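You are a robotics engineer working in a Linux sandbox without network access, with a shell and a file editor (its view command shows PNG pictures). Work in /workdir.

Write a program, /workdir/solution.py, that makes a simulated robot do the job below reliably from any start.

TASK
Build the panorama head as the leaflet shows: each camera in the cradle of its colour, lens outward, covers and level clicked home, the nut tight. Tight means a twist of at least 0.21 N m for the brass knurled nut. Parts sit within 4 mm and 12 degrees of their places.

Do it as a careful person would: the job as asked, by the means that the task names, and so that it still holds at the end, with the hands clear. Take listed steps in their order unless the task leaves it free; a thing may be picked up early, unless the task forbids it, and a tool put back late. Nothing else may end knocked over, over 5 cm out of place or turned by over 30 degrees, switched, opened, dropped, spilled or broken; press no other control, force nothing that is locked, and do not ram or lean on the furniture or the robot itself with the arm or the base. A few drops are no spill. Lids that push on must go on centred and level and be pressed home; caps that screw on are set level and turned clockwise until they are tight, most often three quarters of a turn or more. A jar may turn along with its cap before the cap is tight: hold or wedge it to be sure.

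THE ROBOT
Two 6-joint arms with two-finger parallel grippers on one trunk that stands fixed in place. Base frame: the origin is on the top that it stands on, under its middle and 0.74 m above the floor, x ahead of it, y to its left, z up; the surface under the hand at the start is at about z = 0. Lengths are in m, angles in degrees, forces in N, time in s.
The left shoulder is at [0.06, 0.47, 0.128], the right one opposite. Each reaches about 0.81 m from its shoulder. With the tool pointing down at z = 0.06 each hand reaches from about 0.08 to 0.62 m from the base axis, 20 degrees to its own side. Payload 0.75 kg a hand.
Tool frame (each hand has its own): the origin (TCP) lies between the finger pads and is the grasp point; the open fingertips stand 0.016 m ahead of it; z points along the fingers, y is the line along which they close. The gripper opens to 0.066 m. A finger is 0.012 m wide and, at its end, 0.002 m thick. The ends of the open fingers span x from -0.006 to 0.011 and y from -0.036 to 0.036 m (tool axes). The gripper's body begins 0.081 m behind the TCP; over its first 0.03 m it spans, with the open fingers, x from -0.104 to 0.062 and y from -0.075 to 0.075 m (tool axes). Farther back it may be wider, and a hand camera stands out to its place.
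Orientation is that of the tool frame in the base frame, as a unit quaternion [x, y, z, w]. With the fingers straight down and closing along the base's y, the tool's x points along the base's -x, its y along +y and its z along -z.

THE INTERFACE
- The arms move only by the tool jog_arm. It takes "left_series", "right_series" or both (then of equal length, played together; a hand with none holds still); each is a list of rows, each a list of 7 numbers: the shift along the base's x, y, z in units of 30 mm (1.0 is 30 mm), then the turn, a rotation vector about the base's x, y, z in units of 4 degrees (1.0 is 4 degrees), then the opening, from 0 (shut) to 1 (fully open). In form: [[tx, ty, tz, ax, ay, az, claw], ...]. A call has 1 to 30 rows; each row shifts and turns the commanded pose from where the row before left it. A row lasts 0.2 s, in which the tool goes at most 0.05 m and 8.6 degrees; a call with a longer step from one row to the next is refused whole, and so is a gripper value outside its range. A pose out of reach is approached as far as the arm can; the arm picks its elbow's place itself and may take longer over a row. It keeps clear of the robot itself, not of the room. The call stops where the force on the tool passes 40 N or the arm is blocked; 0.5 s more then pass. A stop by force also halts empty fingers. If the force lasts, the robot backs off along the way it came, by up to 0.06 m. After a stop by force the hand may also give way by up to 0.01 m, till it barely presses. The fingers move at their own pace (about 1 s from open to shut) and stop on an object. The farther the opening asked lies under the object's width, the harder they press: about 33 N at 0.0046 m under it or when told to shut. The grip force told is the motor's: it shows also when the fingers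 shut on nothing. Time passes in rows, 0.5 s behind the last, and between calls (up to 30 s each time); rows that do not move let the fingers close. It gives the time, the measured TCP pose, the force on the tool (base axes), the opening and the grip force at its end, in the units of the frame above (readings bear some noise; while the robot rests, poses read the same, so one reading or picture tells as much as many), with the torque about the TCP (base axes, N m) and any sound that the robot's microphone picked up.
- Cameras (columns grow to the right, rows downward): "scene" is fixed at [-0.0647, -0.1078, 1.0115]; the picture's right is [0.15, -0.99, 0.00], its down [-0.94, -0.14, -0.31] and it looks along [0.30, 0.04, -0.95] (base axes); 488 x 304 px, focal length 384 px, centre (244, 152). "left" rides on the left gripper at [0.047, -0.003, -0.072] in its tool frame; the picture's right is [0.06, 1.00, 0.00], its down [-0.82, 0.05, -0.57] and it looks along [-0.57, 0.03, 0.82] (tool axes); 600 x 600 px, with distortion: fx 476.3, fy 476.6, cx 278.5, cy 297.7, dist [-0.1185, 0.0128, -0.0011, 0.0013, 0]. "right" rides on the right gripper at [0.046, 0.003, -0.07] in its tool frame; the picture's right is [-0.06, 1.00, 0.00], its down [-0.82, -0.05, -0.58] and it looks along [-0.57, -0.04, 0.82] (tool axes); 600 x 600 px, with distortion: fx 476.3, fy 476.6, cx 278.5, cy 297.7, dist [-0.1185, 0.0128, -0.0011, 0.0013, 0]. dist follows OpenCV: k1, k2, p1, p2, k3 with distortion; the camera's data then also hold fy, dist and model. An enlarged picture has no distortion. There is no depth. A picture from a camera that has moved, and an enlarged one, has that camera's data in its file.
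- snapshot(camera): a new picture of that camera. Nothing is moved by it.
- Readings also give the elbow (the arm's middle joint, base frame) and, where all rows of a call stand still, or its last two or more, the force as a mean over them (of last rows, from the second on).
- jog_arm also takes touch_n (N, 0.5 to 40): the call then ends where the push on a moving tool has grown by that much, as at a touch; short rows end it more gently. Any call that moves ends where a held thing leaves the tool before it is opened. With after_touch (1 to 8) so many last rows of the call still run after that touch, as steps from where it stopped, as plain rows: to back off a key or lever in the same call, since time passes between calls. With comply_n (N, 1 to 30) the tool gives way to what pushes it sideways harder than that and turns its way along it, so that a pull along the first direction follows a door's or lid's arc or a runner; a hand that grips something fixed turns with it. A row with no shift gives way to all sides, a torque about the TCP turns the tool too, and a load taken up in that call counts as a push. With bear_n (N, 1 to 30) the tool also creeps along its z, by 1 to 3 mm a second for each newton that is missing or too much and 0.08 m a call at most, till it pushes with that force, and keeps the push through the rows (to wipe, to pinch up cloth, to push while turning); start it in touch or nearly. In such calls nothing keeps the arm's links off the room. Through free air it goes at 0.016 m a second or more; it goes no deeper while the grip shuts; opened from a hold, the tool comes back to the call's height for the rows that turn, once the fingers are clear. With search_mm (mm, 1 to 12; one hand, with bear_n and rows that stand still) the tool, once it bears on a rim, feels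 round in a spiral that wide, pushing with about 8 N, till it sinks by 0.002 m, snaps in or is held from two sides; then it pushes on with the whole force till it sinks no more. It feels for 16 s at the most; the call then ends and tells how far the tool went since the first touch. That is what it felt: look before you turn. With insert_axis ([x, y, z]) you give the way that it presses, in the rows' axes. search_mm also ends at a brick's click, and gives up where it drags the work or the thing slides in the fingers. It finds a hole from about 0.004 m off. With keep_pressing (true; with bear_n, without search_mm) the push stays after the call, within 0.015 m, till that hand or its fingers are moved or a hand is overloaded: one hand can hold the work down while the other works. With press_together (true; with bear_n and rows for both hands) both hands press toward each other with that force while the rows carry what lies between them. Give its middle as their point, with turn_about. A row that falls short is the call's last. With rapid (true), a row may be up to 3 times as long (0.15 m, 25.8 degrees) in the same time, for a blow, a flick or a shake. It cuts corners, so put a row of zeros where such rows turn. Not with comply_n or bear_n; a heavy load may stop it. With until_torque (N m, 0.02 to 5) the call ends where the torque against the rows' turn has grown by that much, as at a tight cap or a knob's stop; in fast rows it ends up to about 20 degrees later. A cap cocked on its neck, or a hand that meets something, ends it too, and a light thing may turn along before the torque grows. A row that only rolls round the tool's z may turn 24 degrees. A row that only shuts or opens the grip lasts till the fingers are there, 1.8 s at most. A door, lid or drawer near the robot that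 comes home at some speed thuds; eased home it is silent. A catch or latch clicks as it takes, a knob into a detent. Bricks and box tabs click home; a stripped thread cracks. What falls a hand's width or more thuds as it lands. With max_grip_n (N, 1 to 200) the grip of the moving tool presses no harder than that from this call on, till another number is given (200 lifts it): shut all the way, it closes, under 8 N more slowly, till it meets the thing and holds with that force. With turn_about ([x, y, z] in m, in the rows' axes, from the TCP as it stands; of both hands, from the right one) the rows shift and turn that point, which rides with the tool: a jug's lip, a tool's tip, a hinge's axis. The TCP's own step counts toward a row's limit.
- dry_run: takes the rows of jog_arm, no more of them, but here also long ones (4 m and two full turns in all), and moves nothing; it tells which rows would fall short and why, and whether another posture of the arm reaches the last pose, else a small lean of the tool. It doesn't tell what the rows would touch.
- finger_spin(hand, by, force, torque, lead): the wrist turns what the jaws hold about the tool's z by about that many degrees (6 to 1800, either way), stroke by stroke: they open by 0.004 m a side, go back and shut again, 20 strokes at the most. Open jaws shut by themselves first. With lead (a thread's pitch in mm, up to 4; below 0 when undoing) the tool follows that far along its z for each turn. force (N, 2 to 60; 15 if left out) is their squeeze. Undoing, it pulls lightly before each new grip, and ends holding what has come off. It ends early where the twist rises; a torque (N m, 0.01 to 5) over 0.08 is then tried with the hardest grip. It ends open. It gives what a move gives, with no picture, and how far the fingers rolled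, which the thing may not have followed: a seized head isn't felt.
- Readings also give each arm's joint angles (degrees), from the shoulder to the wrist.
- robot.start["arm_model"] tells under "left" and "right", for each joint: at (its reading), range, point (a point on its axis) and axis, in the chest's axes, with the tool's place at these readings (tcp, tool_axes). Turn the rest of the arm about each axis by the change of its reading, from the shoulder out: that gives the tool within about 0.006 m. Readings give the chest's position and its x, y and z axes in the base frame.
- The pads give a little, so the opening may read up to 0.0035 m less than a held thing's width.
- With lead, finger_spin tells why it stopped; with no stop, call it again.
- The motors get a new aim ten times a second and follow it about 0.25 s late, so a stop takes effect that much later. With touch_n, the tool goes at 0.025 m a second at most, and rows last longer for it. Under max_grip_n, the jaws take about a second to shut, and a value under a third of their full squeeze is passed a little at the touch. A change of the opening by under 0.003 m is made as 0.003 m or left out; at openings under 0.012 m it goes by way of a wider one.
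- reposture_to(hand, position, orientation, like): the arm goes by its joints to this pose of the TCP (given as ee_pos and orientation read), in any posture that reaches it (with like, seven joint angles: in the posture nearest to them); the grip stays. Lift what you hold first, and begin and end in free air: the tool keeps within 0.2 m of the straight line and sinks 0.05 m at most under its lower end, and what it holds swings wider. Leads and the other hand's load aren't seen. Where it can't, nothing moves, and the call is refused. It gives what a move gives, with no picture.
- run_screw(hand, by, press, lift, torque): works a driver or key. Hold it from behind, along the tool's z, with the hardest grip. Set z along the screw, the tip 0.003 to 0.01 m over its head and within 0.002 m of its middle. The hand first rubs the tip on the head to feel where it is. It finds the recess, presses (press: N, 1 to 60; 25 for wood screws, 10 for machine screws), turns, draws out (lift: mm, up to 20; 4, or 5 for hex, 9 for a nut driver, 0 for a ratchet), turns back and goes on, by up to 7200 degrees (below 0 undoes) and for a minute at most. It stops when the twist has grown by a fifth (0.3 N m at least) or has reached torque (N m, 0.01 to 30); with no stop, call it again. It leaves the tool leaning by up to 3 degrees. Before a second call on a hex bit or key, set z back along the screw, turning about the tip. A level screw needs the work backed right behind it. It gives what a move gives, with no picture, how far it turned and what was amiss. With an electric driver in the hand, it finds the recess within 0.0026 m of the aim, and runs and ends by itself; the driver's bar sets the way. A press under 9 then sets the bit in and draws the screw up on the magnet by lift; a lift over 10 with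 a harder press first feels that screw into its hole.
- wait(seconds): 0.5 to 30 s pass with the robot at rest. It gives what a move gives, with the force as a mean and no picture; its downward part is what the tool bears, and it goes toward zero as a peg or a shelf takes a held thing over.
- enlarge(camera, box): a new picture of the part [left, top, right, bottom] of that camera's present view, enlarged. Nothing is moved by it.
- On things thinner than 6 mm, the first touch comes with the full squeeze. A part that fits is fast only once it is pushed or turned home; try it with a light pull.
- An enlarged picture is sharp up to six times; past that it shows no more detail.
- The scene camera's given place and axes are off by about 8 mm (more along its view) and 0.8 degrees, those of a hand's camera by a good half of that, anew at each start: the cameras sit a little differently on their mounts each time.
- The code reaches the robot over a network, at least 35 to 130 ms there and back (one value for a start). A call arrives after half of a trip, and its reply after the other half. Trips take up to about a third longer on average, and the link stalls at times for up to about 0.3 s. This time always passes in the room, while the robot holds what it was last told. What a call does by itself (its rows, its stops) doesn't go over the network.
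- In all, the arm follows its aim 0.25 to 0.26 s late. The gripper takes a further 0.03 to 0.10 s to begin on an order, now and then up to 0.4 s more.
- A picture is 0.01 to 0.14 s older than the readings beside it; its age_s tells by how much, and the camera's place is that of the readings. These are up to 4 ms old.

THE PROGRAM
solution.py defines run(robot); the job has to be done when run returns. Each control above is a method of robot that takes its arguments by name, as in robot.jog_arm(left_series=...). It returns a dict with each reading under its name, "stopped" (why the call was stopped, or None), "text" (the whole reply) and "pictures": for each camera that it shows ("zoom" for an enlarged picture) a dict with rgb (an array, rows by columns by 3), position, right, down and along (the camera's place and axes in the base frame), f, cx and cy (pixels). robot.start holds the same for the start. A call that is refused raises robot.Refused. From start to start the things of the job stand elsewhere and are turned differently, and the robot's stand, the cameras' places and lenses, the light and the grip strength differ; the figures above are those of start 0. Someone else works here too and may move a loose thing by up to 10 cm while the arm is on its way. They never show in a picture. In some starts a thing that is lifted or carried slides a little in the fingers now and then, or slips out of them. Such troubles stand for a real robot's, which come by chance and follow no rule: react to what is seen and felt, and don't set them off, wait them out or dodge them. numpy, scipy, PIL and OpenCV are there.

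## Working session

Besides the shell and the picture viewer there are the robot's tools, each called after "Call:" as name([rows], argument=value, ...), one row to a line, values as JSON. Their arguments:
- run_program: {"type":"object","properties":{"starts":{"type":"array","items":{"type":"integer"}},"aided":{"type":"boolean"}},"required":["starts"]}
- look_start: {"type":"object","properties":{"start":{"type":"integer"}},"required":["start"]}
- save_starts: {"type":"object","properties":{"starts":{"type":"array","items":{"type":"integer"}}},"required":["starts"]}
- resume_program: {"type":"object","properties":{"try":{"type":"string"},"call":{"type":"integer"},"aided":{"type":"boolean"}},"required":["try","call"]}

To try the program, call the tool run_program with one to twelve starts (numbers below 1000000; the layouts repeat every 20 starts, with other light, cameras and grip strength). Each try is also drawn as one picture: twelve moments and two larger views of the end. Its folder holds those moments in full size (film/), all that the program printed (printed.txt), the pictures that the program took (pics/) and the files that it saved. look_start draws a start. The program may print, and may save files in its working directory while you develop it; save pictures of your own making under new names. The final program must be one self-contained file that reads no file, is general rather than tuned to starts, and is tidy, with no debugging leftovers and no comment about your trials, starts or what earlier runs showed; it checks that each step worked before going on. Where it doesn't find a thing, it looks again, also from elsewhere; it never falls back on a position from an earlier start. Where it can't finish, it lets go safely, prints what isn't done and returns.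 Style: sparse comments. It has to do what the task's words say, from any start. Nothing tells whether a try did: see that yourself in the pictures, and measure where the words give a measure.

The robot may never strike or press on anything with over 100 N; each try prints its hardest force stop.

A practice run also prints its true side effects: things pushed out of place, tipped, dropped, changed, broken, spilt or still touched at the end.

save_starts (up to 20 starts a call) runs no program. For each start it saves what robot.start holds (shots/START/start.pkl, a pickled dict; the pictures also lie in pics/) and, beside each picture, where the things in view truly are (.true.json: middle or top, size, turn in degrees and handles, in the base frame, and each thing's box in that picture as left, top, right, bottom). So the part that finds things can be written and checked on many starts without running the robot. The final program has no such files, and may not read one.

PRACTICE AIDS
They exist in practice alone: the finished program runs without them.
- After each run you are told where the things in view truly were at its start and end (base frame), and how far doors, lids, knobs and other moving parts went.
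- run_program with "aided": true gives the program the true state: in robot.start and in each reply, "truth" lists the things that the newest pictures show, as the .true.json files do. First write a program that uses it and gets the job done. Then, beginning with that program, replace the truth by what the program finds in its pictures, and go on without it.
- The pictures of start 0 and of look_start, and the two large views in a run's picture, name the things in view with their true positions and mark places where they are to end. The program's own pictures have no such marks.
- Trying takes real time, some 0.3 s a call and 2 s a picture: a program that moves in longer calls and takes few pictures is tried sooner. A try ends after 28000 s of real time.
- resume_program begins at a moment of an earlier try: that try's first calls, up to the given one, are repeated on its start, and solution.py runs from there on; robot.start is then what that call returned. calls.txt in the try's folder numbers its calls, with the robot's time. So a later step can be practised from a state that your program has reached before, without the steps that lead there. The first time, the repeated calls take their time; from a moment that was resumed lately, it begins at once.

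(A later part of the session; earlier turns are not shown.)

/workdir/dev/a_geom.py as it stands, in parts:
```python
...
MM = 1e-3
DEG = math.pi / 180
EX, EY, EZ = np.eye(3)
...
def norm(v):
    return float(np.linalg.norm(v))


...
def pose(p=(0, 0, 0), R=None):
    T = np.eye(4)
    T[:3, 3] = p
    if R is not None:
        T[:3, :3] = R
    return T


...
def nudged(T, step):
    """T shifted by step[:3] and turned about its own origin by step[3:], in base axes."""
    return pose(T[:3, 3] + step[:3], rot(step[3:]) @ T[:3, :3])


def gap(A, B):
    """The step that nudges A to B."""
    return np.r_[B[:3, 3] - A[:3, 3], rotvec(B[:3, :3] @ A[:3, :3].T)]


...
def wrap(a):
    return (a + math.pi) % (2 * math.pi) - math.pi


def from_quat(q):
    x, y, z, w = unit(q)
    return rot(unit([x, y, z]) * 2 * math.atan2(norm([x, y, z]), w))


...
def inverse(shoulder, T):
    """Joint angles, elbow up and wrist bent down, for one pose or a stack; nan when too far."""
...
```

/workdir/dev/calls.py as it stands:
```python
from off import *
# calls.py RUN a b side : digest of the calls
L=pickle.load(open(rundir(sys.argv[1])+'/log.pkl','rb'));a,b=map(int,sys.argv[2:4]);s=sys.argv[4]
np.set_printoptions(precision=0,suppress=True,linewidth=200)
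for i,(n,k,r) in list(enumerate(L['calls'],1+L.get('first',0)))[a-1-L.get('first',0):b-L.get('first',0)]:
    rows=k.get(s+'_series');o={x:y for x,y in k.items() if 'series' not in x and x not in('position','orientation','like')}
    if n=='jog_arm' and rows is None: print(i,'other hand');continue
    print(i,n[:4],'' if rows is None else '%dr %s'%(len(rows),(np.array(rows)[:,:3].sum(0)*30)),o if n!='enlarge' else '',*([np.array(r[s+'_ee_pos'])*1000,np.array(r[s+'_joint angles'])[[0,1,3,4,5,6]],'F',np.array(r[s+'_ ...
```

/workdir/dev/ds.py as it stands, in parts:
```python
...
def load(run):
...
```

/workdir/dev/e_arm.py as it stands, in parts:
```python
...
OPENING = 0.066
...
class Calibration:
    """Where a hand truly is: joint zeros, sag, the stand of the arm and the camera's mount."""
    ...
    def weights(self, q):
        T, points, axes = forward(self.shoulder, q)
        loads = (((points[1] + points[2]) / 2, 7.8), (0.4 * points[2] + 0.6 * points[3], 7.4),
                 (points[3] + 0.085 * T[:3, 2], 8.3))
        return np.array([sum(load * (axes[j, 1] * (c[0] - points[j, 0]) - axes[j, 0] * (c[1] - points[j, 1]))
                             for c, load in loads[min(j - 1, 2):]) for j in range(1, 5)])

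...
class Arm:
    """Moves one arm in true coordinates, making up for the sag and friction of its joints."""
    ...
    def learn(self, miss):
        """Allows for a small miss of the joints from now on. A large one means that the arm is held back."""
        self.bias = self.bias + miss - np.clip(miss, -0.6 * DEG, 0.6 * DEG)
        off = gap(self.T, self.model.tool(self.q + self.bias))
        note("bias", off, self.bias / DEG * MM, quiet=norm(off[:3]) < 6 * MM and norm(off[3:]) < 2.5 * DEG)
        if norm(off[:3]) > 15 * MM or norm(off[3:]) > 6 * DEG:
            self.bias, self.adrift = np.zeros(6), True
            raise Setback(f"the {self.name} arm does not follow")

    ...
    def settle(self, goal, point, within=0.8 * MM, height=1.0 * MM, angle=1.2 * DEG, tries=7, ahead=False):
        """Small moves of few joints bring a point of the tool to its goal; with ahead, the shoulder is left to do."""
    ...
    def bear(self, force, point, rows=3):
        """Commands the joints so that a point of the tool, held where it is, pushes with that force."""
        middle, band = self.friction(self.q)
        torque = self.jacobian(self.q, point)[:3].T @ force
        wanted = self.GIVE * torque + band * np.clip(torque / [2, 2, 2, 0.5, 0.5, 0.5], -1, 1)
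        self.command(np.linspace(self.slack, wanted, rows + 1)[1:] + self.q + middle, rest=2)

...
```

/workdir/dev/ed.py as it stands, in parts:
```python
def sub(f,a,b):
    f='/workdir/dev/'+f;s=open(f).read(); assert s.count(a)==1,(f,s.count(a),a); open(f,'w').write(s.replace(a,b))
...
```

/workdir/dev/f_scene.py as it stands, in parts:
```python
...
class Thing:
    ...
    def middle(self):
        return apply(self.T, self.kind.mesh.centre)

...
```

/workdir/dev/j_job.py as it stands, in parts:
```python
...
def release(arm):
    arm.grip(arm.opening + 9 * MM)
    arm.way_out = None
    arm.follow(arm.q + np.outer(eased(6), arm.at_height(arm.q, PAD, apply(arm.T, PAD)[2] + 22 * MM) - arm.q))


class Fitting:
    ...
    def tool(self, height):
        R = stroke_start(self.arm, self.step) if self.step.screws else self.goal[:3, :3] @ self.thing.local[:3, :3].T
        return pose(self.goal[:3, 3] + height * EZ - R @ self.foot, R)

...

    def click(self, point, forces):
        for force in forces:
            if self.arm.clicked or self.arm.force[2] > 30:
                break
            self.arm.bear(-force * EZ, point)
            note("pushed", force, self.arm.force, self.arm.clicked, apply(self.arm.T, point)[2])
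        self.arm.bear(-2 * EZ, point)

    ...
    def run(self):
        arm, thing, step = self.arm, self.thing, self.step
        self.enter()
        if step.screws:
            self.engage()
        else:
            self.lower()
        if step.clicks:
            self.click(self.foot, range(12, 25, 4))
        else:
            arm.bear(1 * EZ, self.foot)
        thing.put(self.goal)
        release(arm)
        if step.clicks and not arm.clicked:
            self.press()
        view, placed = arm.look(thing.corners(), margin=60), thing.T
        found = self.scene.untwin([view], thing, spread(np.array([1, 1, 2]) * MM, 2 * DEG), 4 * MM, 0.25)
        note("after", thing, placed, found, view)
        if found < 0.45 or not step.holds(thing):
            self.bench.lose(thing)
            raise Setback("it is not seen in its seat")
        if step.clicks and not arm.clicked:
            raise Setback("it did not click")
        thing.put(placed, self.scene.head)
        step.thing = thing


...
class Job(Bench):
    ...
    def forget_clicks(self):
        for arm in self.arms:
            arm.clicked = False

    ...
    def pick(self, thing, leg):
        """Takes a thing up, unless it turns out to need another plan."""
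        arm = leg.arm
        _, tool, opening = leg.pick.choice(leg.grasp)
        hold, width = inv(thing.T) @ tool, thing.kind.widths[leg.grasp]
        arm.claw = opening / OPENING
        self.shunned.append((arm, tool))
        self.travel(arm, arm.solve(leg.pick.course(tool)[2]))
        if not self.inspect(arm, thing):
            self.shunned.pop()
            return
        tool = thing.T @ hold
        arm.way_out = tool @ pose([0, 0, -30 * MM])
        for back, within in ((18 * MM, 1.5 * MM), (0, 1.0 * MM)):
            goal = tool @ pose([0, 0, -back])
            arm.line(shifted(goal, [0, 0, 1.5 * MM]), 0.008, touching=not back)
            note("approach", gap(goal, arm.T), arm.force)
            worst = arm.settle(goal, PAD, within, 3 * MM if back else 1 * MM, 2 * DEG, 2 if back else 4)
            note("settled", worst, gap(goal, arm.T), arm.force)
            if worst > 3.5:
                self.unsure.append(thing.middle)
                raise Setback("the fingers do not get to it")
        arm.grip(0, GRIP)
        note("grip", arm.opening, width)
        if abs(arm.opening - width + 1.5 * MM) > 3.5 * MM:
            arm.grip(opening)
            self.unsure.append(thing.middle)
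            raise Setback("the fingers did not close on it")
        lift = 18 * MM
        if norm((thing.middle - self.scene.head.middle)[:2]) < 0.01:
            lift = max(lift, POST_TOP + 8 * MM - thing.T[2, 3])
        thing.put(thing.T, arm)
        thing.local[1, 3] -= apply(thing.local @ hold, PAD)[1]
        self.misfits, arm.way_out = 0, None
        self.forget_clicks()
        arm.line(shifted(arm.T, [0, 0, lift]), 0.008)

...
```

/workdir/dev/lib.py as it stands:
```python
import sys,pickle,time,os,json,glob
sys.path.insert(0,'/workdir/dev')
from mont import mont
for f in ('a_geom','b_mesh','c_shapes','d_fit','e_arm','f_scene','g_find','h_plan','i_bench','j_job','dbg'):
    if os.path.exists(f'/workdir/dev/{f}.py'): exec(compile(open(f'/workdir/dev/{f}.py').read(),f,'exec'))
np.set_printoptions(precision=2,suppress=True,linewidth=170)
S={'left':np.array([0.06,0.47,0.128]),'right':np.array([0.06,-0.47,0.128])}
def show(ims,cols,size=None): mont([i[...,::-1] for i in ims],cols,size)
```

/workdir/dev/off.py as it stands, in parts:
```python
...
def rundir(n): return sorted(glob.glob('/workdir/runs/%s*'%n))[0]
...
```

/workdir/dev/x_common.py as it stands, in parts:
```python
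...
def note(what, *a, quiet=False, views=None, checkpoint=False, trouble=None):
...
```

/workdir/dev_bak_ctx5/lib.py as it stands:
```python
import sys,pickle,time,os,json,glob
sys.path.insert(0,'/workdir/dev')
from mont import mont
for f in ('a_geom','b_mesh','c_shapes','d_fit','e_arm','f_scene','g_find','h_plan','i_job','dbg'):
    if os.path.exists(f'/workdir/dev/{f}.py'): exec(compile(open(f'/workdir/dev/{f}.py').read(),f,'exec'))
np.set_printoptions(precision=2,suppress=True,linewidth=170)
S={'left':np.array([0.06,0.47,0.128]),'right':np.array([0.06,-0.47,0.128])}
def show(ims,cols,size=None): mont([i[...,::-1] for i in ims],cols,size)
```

```bash
cd /workdir/dev && cat off.py | head -20; cat > q15.py <<'E'
from off import *
L=pickle.load(open(rundir(sys.argv[1])+'/log.pkl','rb'));a,b=map(int,sys.argv[2:4]);s=sys.argv[4]
P=pickle.load(open(rundir(sys.argv[1])+'/points.pkl','rb'));st=P['start']
sh=np.array(st["arm_model"][s]["point"][1]) + st["chest position"]
np.set_printoptions(precision=2,suppress=True,linewidth=200)
aim=None;ql=None
for i,(n,k,r) in enumerate(L['calls'],1):
    if s+'_ee_pos' not in r: continue
    read=pose(r[s+'_ee_pos'],from_quat(r[s+'_orientation']));q=inverse(sh,read)
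    if n=='reposture_to' and k['hand']==s: aim=pose(k['position'],from_quat(k['orientation']))
    elif n=='jog_arm' and s+'_series' in k and aim is not None:
        for row in k[s+'_series']: aim=nudged(aim,np.r_[np.array(row[:3])*.03,np.array(row[3:6])*4*DEG])
    else: continue
    if a<=i<=b: print(i,n[:4],len(k.get(s+'_series',[])),'lead',wrap(inverse(sh,aim)-q)/DEG,'moved',(q-ql)[:3]/DEG,np.round(r[s+'_ft_force']))
    ql=q
E
python q15.py 036_start118 133 160 right;python q15.py 036_start118 426 437 right
```

```text
from lib import *
exec(open('/workdir/dev/x_common.py').read())
import lib;lib.note=lambda *a,**k:None
class Dummy: pass
def offline(run,call):
    L=pickle.load(open(f'/workdir/runs/{run}/log.pkl','rb'));r=Dummy();r.start=L['calls'][call-1-L.get('first',0)][2]
    if 'left_ee_pos' not in r.start: r.start=[c[2] for c in L['calls'][:call] if 'left_ee_pos' in c[2]][-1]
    return restore(r,run,call),L
def view_of(l,arm=None):
    v=View.__new__(View);v.rgb=cv2.imdecode(l['jpg'],1)[...,::-1].astype(np.float32);v.f,v.c,v.at,v.q,v.tool,v.opening=(l[k] for k in('f','c','at','q','tool','opening'))
    v.size=np.array(v.rgb.shape[1::-1]);v.light=float(np.percentile(v.rgb[::6,::6].mean(2),80));v.arm=arm;return v
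ALL=dict(KINDS,head=HEAD_KIND,**{k.name:k for k in TRAY_KINDS})
def fingers(v): return [(m,inv(v.at)@v.tool@pose([0,s*v.opening/2,0])) for s,m in FINGERS.items()]
def rundir(n): return sorted(glob.glob('/workdir/runs/%s*'%n))[0]
def scene_of(l):
    class A: pass
    sc=Scene([]);v=view_of(l,A());sc.arms=[v.arm];v.arm.T=v.tool;thing=None
    for n,T in l['scene']:
        t=Thing(ALL[n],T)
        if n=='head': sc.head=t
139 jog_ 20 lead [ 0.47  0.33 -1.06 -0.15  0.12  0.24] moved [ 32.82  45.67 -25.91] [-2. -2.  1.]
141 jog_ 4 lead [ 0.39  0.21 -0.33 -0.26 -0.13  0.41] moved [-0.02  0.7   3.9 ] [0. 2. 2.]
142 jog_ 2 lead [ 0.45  0.04 -0.31 -0.29 -0.3   0.5 ] moved [-0.06  0.16 -0.02] [ 0. -2.  3.]
143 jog_ 3 lead [ 0.24  0.37 -0.36  0.27 -0.   -0.06] moved [0.03 1.57 0.98] [0. 1. 3.]
144 jog_ 2 lead [ 0.41 -0.03 -0.36 -0.33 -0.1   0.75] moved [-0.18  0.65  0.  ] [-1. -1.  2.]
145 jog_ 2 lead [ 0.33 -1.93 -0.4  -0.12  0.17  0.43] moved [ 0.08 -0.09  0.04] [ 4.  5. -1.]
146 jog_ 2 lead [ 0.36 -1.86 -0.37  0.18  0.17  0.29] moved [-0.03 -0.28 -0.03] [ 4.  4. -1.]
147 jog_ 2 lead [ 0.37 -1.75 -0.52 -0.12  0.28  0.33] moved [-0.   -0.11  0.15] [3. 5. 1.]
148 jog_ 4 lead [ 0.53 -1.94 -1.28  0.09  0.3   0.23] moved [ 0.02 -1.61 -1.03] [ 0. -1. -4.]
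149 jog_ 30 lead [ 0.42  0.06 -1.55  0.06  0.33 -0.06] moved [  9.01  19.82 -52.57] [-1. -2. -0.]
151 jog_ 10 lead [ 0.16 -0.14 -1.18 -0.03  0.25  0.07] moved [-0.42  2.42 -1.24] [-4. -5. -2.]
153 jog_ 3 lead [ 0.14 -0.16 -1.15 -0.19 -0.    0.05] moved [ 0.02  0.03 -0.03] [-5. -8. -3.]
154 jog_ 2 lead [ 0.14 -0.17 -1.14  0.09  0.25  0.06] moved [ 0.    0.01 -0.01] [1. 1. 1.]
155 jog_ 2 lead [ 0.14 -0.13 -1.27  0.1   0.39  0.06] moved [-0.   -0.04  0.13] [-3. -6. -2.]
156 jog_ 8 lead [ 0.2   0.44 -1.55  0.11  0.87  0.06] moved [-0.06  0.92  0.28] [0. 1. 2.]
157 jog_ 8 lead [ 0.2   0.17 -1.46  0.16  0.4   0.06] moved [-0.    0.59 -0.09] [-1. -2. -0.]
158 jog_ 5 lead [ 0.22 -2.24 -0.96  0.27  0.35  0.34] moved [-0.06 -0.85  3.83] [ 6. 10.  1.]
159 jog_ 5 lead [ 0.41 -0.06 -0.86  0.3   0.34  0.29] moved [-0.19  0.01  2.12] [3. 2. 3.]
160 jog_ 5 lead [ 0.45 -0.06 -0.49  0.21  0.02  0.12] moved [-0.05  0.14  1.53] [1. 1. 1.]
426 jog_ 4 lead [ 0.55 -1.4  -0.78 -0.12 -0.18  0.43] moved [ 0.16 -2.74 -1.93] [ 0.  0. -5.]
427 jog_ 30 lead [ 0.33 -0.02 -0.89 -0.01 -0.08  0.05] moved [ 13.72  26.84 -63.23] [-5. -6. -3.]
428 jog_ 6 lead [ 0.33  0.15 -1.23 -0.25  0.31 -0.06] moved [ 2.22  7.64 -9.6 ] [-6. -7. -3.]
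430 jog_ 10 lead [ 0.04  0.12 -1.21  0.01  0.25  0.1 ] moved [-0.33  6.55 -0.88] [-4. -4. -1.]
432 jog_ 3 lead [ 0.07 -0.17 -0.77 -0.03 -0.27  0.32] moved [-0.03  0.29 -0.44] [-6. -8. -2.]
433 jog_ 2 lead [ 0.07 -0.21 -0.69 -0.24 -0.31  0.33] moved [-0.    0.03 -0.08] [-5. -6. -1.]
434 jog_ 2 lead [ 0.05 -0.16 -0.78 -0.31 -0.18  0.29] moved [ 0.02 -0.05  0.08] [-4. -5.  0.]
435 jog_ 2 lead [ 0.14 -0.13 -0.87 -0.44 -0.12  0.38] moved [-0.09 -0.03  0.09] [-4. -4. -0.]
436 jog_ 8 lead [ 0.19  0.01 -0.71 -0.09  0.01  0.35] moved [-0.05  1.94 -0.15] [-3. -3. -0.]
437 jog_ 5 lead [ 0.13 -2.43 -0.05  0.33 -0.24 -0.12] moved [ 0.09 -0.3   1.58] [7. 8. 2.]
```

```bash
cd /workdir/dev && python q15.py 036_start118 112 139 right; python calls.py 036_start118 133 137 right
```

```text
112 jog_ 12 lead [ 0.54 -2.56  0.22 -0.22 -0.08  0.09] moved [ 34.62 -15.36  15.24] [9. 5. 2.]
114 jog_ 21 lead [ 0.34 -2.4   0.42  0.31 -0.37  0.64] moved [-48.   -20.03  40.33] [ 6. -1.  1.]
116 jog_ 17 lead [ 1.55 -1.32  0.32 -0.57 -0.06  1.72] moved [ 31.22 -38.81  26.27] [4. 1. 2.]
139 jog_ 20 lead [ 0.47  0.33 -1.06 -0.15  0.12  0.24] moved [ 32.82  45.67 -25.91] [-2. -2.  1.]
133 other hand
134 other hand
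135 other hand
136 other hand
137 enla    
```

```bash
cd /workdir/dev && sed -i 's/(q-ql)\[:3\]/(q-ql)/' q15.py && python q15.py 036_start118 435 443 right; python q15.py 036_start118 497 504 right; python calls.py 036_start118 435 438 right
```

```text
435 jog_ 2 lead [ 0.14 -0.13 -0.87 -0.44 -0.12  0.38] moved [-0.09 -0.03  0.09  0.   -0.07 -0.09] [-4. -4. -0.]
436 jog_ 8 lead [ 0.19  0.01 -0.71 -0.09  0.01  0.35] moved [-0.05  1.94 -0.15 -0.35 -0.12  0.03] [-3. -3. -0.]
437 jog_ 5 lead [ 0.13 -2.43 -0.05  0.33 -0.24 -0.12] moved [ 0.09 -0.3   1.58  1.25 -1.91 -0.4 ] [7. 8. 2.]
438 jog_ 5 lead [ 0.63  0.33 -0.37  0.26  0.01  0.36] moved [ 0.11 -0.07  0.23 -0.21  0.14 -0.08] [ 2. -1.  6.]
440 jog_ 5 lead [ 0.67  0.74 -0.34  0.19  0.41  0.24] moved [ 0.03 -0.02  0.33 -0.09 -0.24  0.05] [ 7.  5. 16.]
441 jog_ 5 lead [ 0.71  1.14 -0.04  0.12  0.29  0.27] moved [ 0.03 -0.11  0.21 -0.07 -0.2   0.01] [ 6.  4. 18.]
442 jog_ 5 lead [ 0.67  1.26  0.49  0.24 -0.12  0.29] moved [ 0.07  0.12 -0.18 -0.19  0.2  -0.01] [-0. -3. 14.]
443 jog_ 5 lead [0.75 1.7  0.14 0.14 0.46 0.26] moved [-0.01  0.01  0.3  -0.07 -0.41  0.02] [ 6.  5. 19.]
497 jog_ 8 lead [ 0.13 -0.13 -0.54 -0.23 -0.02  0.37] moved [-0.02  1.27  0.06 -0.07 -0.3  -0.02] [-4. -5. -1.]
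498 jog_ 5 lead [ 0.08 -2.31  0.25  0.18 -0.56 -0.01] moved [ 0.   -0.69  2.31  1.   -2.48 -0.47] [6. 7. 1.]
499 jog_ 5 lead [ 0.49  0.37 -0.23  0.29  0.25  0.24] moved [ 0.1  -0.1   0.47 -0.27 -0.18  0.04] [3. 0. 7.]
501 jog_ 5 lead [ 0.52  0.75 -0.01  0.13  0.13 -0.  ] moved [ 0.02  0.21 -0.06 -0.06  0.19  0.29] [-1. -3.  9.]
502 jog_ 5 lead [0.53 1.06 0.43 0.08 0.16 0.19] moved [ 0.06 -0.03  0.12 -0.11 -0.12  0.08] [ 6.  5. 19.]
503 jog_ 5 lead [0.51 1.41 0.61 0.06 0.1  0.18] moved [ 0.08 -0.03  0.08 -0.11 -0.07  0.1 ] [ 5.  4. 19.]
504 jog_ 5 lead [ 0.6   1.7   0.74 -0.08  0.15  0.29] moved [-0.02  0.03  0.09  0.   -0.12 -0.02] [ 6.  4. 20.]
435 jog_ 2r [ 0. -0.  0.] {} [372. -45. 102.] [55. 37. 59. -2. 83. 18.] F [-4. -4. -0.] 20.5 
436 jog_ 8r [ -1.  -1. -19.] {} [374. -46.  85.] [55. 38. 59. -3. 83. 18.] F [-3. -3. -0.] 20.5 
437 jog_ 5r [-5.  3. 13.] {} [370. -43.  79.] [55. 38. 61. -1. 81. 17.] F [7. 8. 2.] 20.5 
438 jog_ 5r [ -5.   0. -24.] {} [369. -44.  79.] [55. 38. 61. -2. 81. 17.] F [ 2. -1.  6.] 20.5 
```

```bash
cd /workdir/dev && cat > q16.py <<'E'
from off import *
np.set_printoptions(precision=2,suppress=True,linewidth=200)
for run in sys.argv[1:]:
  L=pickle.load(open(rundir(run)+'/log.pkl','rb'));P=pickle.load(open(rundir(run)+'/points.pkl','rb'));st=P['start']
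  for s in('left','right'):
    sh=np.array(st["arm_model"][s]["point"][1]) + st["chest position"];M=Calibration(sh,np.eye(4))
    aim=None;ql=None;out=[]
    for i,(n,k,r) in enumerate(L['calls'],1):
        if s+'_ee_pos' not in r: continue
        read=pose(r[s+'_ee_pos'],from_quat(r[s+'_orientation']));q=inverse(sh,read)
        if n=='reposture_to' and k['hand']==s: aim=pose(k['position'],from_quat(k['orientation']));ql=q;out.append([]);continue
        elif n=='jog_arm' and s+'_series' in k and aim is not None:
            qs=[inverse(sh,aim)]
            for row in k[s+'_series']: aim=nudged(aim,np.r_[np.array(row[:3])*.03,np.array(row[3:6])*4*DEG]);qs.append(inverse(sh,aim))
            if r.get('stopped'): aim=None;continue
        else: continue
        qs=np.array(qs)
        if len(qs)>7 and len(qs)<31:
            d=wrap(qs[-1]-qs[-6]);mono=np.abs(np.diff(qs[-6:],axis=0)).sum(0)<np.abs(d)*1.02
            load=np.r_[0,M.weights(q),0];band=np.array([0.19, 0.55 + 0.065 * abs(load[1]), 0.5, 0.2, 0.24, 0.22]) * DEG
            miss=wrap(qs[-1]-q)+Arm.GIVE*load-band*np.sign(d)
            out[-1].append(np.where(mono&(np.abs(d)>2*DEG),miss/DEG,np.nan))
        ql=q
    for o in out:
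        if len(o)>8: o=np.array(o);print(run,s[0],len(o),'med',np.nanmedian(o,0),'mad',1.48*np.nanmedian(np.abs(o-np.nanmedian(o,0)),0),'max',np.nanmax(np.abs(o[:,:3]),0))
E
python q16.py 036_start118 036_start102 036_start116 036_start117 035_start104 035_start105 035_start106 035_start108 035_start109 035_start110 2>&1 | grep -v Warn
```

```text
  if len(o)>8: o=np.array(o);print(run,s[0],len(o),'med',np.nanmedian(o,0),'mad',1.48*np.nanmedian(np.abs(o-np.nanmedian(o,0)),0),'max',np.nanmax(np.abs(o[:,:3]),0))
036_start118 l 51 med [ 0.1  -0.16  0.06 -0.02 -0.04  0.1 ] mad [0.15 0.18 0.18 0.14 0.17 0.21] max [0.55 0.84 0.83]
036_start118 l 61 med [ 0.03 -0.13  0.3   0.01 -0.21  0.03] mad [0.14 0.2  0.38 0.   0.27 0.13] max [1.02 0.69 1.07]
036_start118 r 178 med [ 0.17 -0.09  0.02 -0.02  0.09  0.32] mad [0.27 0.4  0.5  0.19 0.4  0.4 ] max [1.36 1.3  2.72]
036_start102 l 36 med [-0.05  0.06  0.09 -0.   -0.04 -0.07] mad [0.13 0.23 0.2  0.13 0.24 0.25] max [0.67 0.85 0.69]
036_start102 r 54 med [ 0.07 -0.15  0.06  0.03  0.2   0.1 ] mad [0.23 0.24 0.31 0.08 0.27 0.27] max [0.35 0.59 0.83]
036_start116 l 35 med [-0.09 -0.04  0.06  0.21  0.01 -0.24] mad [0.14 0.29 0.37 0.05 0.08 0.34] max [0.91 0.83 0.78]
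036_start116 r 54 med [ 0.09 -0.08  0.06  0.08  0.02  0.14] mad [0.12 0.1  0.3  0.08 0.25 0.15] max [0.43 0.58 0.83]
036_start117 l 40 med [-0.03  0.18 -0.18 -0.06  0.15  0.02] mad [0.11 0.35 0.49 0.11 0.19 0.34] max [0.43 0.78 1.27]
036_start117 r 57 med [ 0.1   0.04 -0.1   0.04  0.03  0.21] mad [0.16 0.19 0.26 0.12 0.22 0.28] max [0.33 0.41 0.72]
035_start104 l 38 med [ 0.01 -0.07 -0.33 -0.02  0.19 -0.06] mad [0.08 0.19 0.25 0.15 0.32 0.18] max [0.35 0.64 1.32]
035_start104 l 29 med [ 0.04 -0.1  -0.05   nan -0.13 -0.2 ] mad [0.15 0.26 0.49  nan 0.11 0.22] max [0.27 0.41 0.49]
035_start104 r 34 med [ 0.16  0.05  0.06 -0.02  0.17  0.21] mad [0.18 0.43 0.26 0.23 0.39 0.13] max [0.35 0.63 1.2 ]
035_start105 l 16 med [ 0.11 -0.18  0.3  -0.04 -0.12  0.08] mad [0.13 0.31 0.42 0.15 0.39 0.37] max [0.46 0.68 0.8 ]
035_start105 l 10 med [ 0.1  -0.03 -0.   -0.1   0.52 -0.01] mad [0.23 0.28 1.06 0.   0.31 0.04] max [0.25 0.4  0.72]
035_start105 l 16 med [-0.01  0.09 -0.03   nan  0.02 -0.2 ] mad [0.08 0.12 0.4   nan 0.3  0.21] max [0.26 0.5  0.83]
035_start105 r 59 med [ 0.03 -0.23  0.09  0.13 -0.13  0.08] mad [0.21 0.35 0.22 0.15 0.17 0.34] max [0.6  0.85 0.58]
035_start106 l 41 med [ 0.04  0.04  0.17  0.07 -0.04 -0.01] mad [0.11 0.29 0.2  0.16 0.16 0.22] max [0.47 0.48 0.63]
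035_start106 r 47 med [-0.14 -0.29  0.23  0.04 -0.19 -0.  ] mad [0.13 0.17 0.18 0.21 0.23 0.22] max [0.37 0.43 0.66]
035_start108 l 22 med [ 0.05 -0.07 -0.08 -0.08  0.16 -0.  ] mad [0.2  0.22 0.2  0.14 0.2  0.36] max [0.45 0.3  1.01]
035_start108 l 23 med [-0.04  0.09 -0.3    nan  0.02 -0.08] mad [0.06 0.33 0.54  nan 0.28 0.16] max [0.21 0.59 0.82]
035_start108 r 52 med [-0.03 -0.07  0.1   0.07 -0.22 -0.1 ] mad [0.1  0.27 0.23 0.11 0.11 0.28] max [0.41 0.81 1.79]
035_start109 l 25 med [-0.    0.1  -0.12  0.1   0.07 -0.16] mad [0.2  0.27 0.21 0.09 0.24 0.35] max [0.53 0.58 1.16]
035_start109 l 23 med [-0.02  0.05 -0.02   nan -0.07 -0.11] mad [0.24 0.17 0.19  nan 0.26 0.5 ] max [0.93 0.38 0.42]
035_start109 r 46 med [-0.1  -0.04  0.48  0.04 -0.42 -0.07] mad [0.07 0.34 0.69 0.18 0.57 0.37] max [0.57 0.62 1.4 ]
035_start110 l 40 med [-0.04 -0.06 -0.07 -0.    0.21 -0.01] mad [0.19 0.18 0.37 0.07 0.35 0.16] max [0.59 0.51 0.99]
035_start110 r 48 med [ 0.08 -0.18  0.27  0.02 -0.02  0.25] mad [0.12 0.21 0.35 0.13 0.17 0.19] max [0.52 0.54 0.82]
```

```bash
cd /workdir/dev && cat > q17.py <<'E'
import glob,re,numpy as np
rows=[]
for f in sorted(glob.glob('/workdir/runs/03[0-9]*/notes.txt')):
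    step=None;cur=None
    for l in open(f):
        w=l.split()
        if len(w)<2: continue
        if w[1]=='STEP': step=l
        if step and ('cover' in step or 'level' in step):
            if w[1]=='borne':
                g=[float(x) for x in re.findall(r'\[([^\]]*)\]',l)[0].split()];cur=dict(f=f.split('/')[-2],kind='cover' if 'cover' in step else 'level',g=g,n=0,click='True' in l);
                if g[2]<2.6: rows.append(cur)
            if w[1]=='pushed' and cur and not cur['click']: cur['n']+=1;cur['click']='True' in l
            if w[1]=='after' and cur: cur['after']=[float(x) for x in re.findall(r'\[([^\]]*)\]',l)[0].split()]
for kind in('cover','level'):
    R=[r for r in rows if r['kind']==kind];d=np.array([np.hypot(*r['g'][:2]) for r in R]);print(kind,len(R),np.percentile(d,[25,50,75,90,97]))
    for lo,hi in((0,1),(1,1.5),(1.5,2),(2,2.5),(2.5,3),(3,9)):
        S=[r for r,x in zip(R,d) if lo<=x<hi];print(lo,hi,len(S),'clicked',sum(r['click'] for r in S),'pushes',[r['n'] for r in S if r['n']>3 or lo>=2],'after',[round(np.hypot(*r['after'][:2]),1) for r in S if 'after' in r and lo>=2])
E
python q17.py
```

```text
cover 132 [0.7009108  1.11803399 1.70440416 2.65212754 3.78136674]
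0 1 53 clicked 46 pushes [10, 4, 4, 9, 6, 4, 6, 4, 4, 4, 7, 10, 10, 11, 11, 9, 9] after []
1 1.5 37 clicked 30 pushes [10, 4, 9, 6, 4, 6, 4, 6, 6, 6, 8, 10, 11, 9, 10, 10] after []
1.5 2 17 clicked 16 pushes [4, 7, 9, 4, 5] after []
2 2.5 9 clicked 7 pushes [4, 10, 0, 1, 7, 8, 8, 1, 11] after [np.float64(1.2), np.float64(0.0), np.float64(1.6), np.float64(1.2), np.float64(1.4), np.float64(0.2), np.float64(1.2), np.float64(1.6), np.float64(0.5)]
2.5 3 6 clicked 4 pushes [2, 4, 8, 1, 4, 9] after [np.float64(1.6), np.float64(1.3), np.float64(2.8), np.float64(0.1), np.float64(1.8), np.float64(0.0)]
3 9 10 clicked 2 pushes [10, 10, 5, 4, 3, 5, 4, 10, 11, 9] after [np.float64(0.0), np.float64(1.7), np.float64(1.1), np.float64(0.7), np.float64(1.5), np.float64(1.1), np.float64(2.9), np.float64(3.1), np.float64(0.0)]
level 40 [0.36055513 0.58309519 1.18387571 1.9206937  2.46031686]
0 1 29 clicked 29 pushes [8, 8, 5, 6, 4, 4, 6, 4, 6, 5, 10] after []
1 1.5 4 clicked 4 pushes [6, 5, 6] after []
1.5 2 3 clicked 3 pushes [5, 8] after []
2 2.5 2 clicked 2 pushes [0, 3] after [np.float64(0.1), np.float64(0.2)]
2.5 3 2 clicked 2 pushes [3, 2] after [np.float64(0.6), np.float64(0.6)]
3 9 0 clicked 0 pushes [] after []
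```

```bash
cd /workdir/dev && cat >> q17.py <<'E'
import collections
print(collections.Counter(r['f'] for r in rows if not r['click']))
print([(r['f'],r['n']) for r in rows if r['click'] and r['n']>=8])
E
python q17.py | tail -2
```

```text
Counter({'035_start117': 10, '036_start118': 9, '030_start26': 4, '030_start24': 1, '032_start35': 1, '034_start102': 1, '035_start115': 1})
[('030_start25', 8), ('030_start30', 8), ('030_start47', 9), ('035_start106', 8), ('035_start113', 8), ('035_start113', 8), ('035_start115', 8), ('035_start119', 10)]
```

```bash
cd /workdir/dev && for r in 034_start102 035_start115 035_start119; do echo == $r; awk '/STEP/{s=$0} /borne/{b=$0; n=0; buf=""} /pushed|after|TROUBLE|snap/{buf=buf"\n"$0; if($2=="pushed")n++} /after/{if(n>=8){print s; print b buf; n=0}}' ../runs/$r/notes.txt | cut -c1-120; done
```

```text
== 034_start102
== 035_start115
 313 STEP the blue camera's cover 1 t=572 cpu=48
 339 borne 7 -0.4mm [-0.6  2.8 -0.4 -0.1  0.2  0.3] [ 3.4 -3.8 10.6] False
 340 pushed 12 [ 3.8 -5.2 17.9] False 58.3mm
 341 pushed 16 [ 5.3 -6.5 20.4] False 58.0mm
 342 pushed 20 [ 5.2 -7.4 21.5] False 56.6mm
 343 pushed 24 [ 4.1 -6.  21.7] False 54.6mm
 351 pushed 16 [ 2.7 -3.4 20.8] False 72.8mm
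 352 pushed 20 [ 3.  -4.  23.2] False 72.7mm
 353 pushed 24 [ 3.7 -5.6 26.6] False 72.7mm
 354 pushed 28 [ 3.3 -5.  30. ] False 72.8mm
 358 after #100 cover found 0.93/0 [-0.8  2.7 -0.4 -0.6  0.3  0.3]
 389 STEP the green camera's cover 1 t=700 cpu=71
 408 borne 7 0.9mm [ 0.5 -2.1  0.9 -0.4  0.  -0. ] [-2.2 -5.   5.3] False
 409 pushed 12 [ 3.8  5.9 14.7] False 58.9mm
 410 pushed 16 [ 4.4  7.2 17.3] False 58.8mm
 411 pushed 20 [ 1.6  2.4 17.6] False 58.8mm
 412 pushed 24 [ 1.5  0.8 17.8] False 58.7mm
 420 pushed 16 [-0.6 -1.6 12. ] False 71.2mm
 421 pushed 20 [ 1.4  1.3 16.5] False 70.9mm
 422 pushed 24 [-2.  -3.5 16.6] False 70.8mm
 423   ~ heard: snap None
 423 pushed 28 [ 4.3  5.6 19.4] True 70.4mm
 427 after #118 cover found 0.83/0 [ 0.7 -1.  -0.2  0.1  0.4 -2.7]
== 035_start119
 148 STEP the level 2 t=336 cpu=65
 164 borne 7 0.3mm [ 0.7  0.6  0.3  0.9 -1.6  0.1] [-1.4 -2.7 11.1] False
 165 pushed 12 [ 2.4  3.2 17.8] False 14.3mm
 166 pushed 16 [ 2.1  3.  18.4] False 14.1mm
 167 pushed 20 [-1.5 -2.  18.9] False 13.5mm
 168 pushed 24 [-2.1 -2.6 21.5] False 13.5mm
 180 pushed 16 [ 0.2 -0.5 12.9] False 36.9mm
 181 pushed 20 [-1.9 -3.3 17.2] False 36.8mm
 182 pushed 24 [-1.8 -2.1 22.8] False 36.7mm
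 183 pushed 28 [-4.3 -6.3 23.6] False 36.7mm
 184 pushed 32 [-3.3 -5.6 27.9] False 36.6mm
 185   ~ heard: snap None
 185 pushed 36 [-1.  -1.1 29.9] True 35.6mm
 189 after #53 level found 0.96/0 [ 1.1  0.2 -0.5  0.5 -1.7 -0. ]
```

```bash
cd /workdir/dev && cat > q18.py <<'E'
import glob,pickle,collections
C=collections.Counter()
for f in sorted(glob.glob('/workdir/runs/03[3-6]*/log.pkl')):
    for n,k,r in pickle.load(open(f,'rb'))['calls']:
        for l in r.get('text','').split('\n'):
            if 'heard' in l: C[n,l]+=1
print(C)
E
python q18.py; cat ed.py
```

```text
Counter({('jog_arm', 'heard: snap'): 107, ('jog_arm', 'heard: thud'): 10, ('jog_arm', 'heard: pop'): 2})
def sub(f,a,b):
    f='/workdir/dev/'+f;s=open(f).read(); assert s.count(a)==1,(f,s.count(a),a); open(f,'w').write(s.replace(a,b))
def cut(f,a,b,new):
    "replace from the start of a up to the start of b (None: end)"
    f='/workdir/dev/'+f;s=open(f).read(); assert s.count(a)==1,(f,s.count(a),a); i=s.index(a); j=len(s) if b is None else s.index(b,i); open(f,'w').write(s[:i]+new+s[j:])
```

```bash
cd /workdir/dev && cat > _a.py <<'E'
from ed import *
sub('e_arm.py','''        self.bias = self.bias + miss - np.clip(miss, -0.6 * DEG, 0.6 * DEG)
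''','''        seen = self.bias + miss
        self.bias = np.clip(seen - np.clip(miss, -0.6 * DEG, 0.6 * DEG), np.minimum(seen, 0), np.maximum(seen, 0))
''')
sub('j_job.py','''    def click(self, point, forces):
''','''    def centre(self):
        """A catch only takes a part that lies in its middle."""
        if not self.arm.clicked and norm(gap(self.goal, self.thing.T)[:2]) > 1.3 * MM:
            self.arm.bear(-1 * EZ, self.foot)
            self.arm.settle(self.tool(self.height), self.foot, 0.9 * MM, 2 * MM, 3 * DEG, 4)
            note("centred", gap(self.goal, self.thing.T), self.arm.force)

    def click(self, point, forces):
''')
sub('j_job.py','''            self.click(self.foot, range(12, 25, 4))
''','''            self.centre()
            self.click(self.foot, range(12, 25, 4))
            self.centre()
''')
sub('j_job.py','''        arm.claw = opening / OPENING
        self.shunned.append((arm, tool))
''','''        arm.claw = opening / OPENING
        self.forget_clicks()
        self.shunned.append((arm, tool))
''')
sub('j_job.py','''        note("grip", arm.opening, width)
''','''        note("grip", arm.opening, width)
        if arm.clicked:  # the fingers have nudged it home
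            return release(arm)
''')
sub('j_job.py','''        self.misfits, arm.way_out = 0, None
        self.forget_clicks()
''','''        self.misfits, arm.way_out = 0, None
''')
E
python _a.py && sh build.sh x_common.py && cat build.sh last.sh
```

```text
2669 ../solution.py
#!/bin/sh
# build.sh [extra files]: concatenates the modules (+ experiment) into solution.py
cd /workdir/dev; cat [a-k]_*.py "$@" > ../solution.py; python -c "import ast;ast.parse(open('/workdir/solution.py').read())" && wc -l ../solution.py
#!/bin/sh
# last.sh RUNPREFIX : short digest of each run
for d in /workdir/runs/$1*; do echo "== $d: $(grep -c STEP $d/notes.txt) steps, $(grep STEP $d/notes.txt | tail -1 | sed 's/.* t=/t=/')"; grep "TROUBLE\|stopped\|Error\|END\| post " $d/notes.txt | grep -v "torque grew" | cut -c1-150 | head -${2:-14}; done
```

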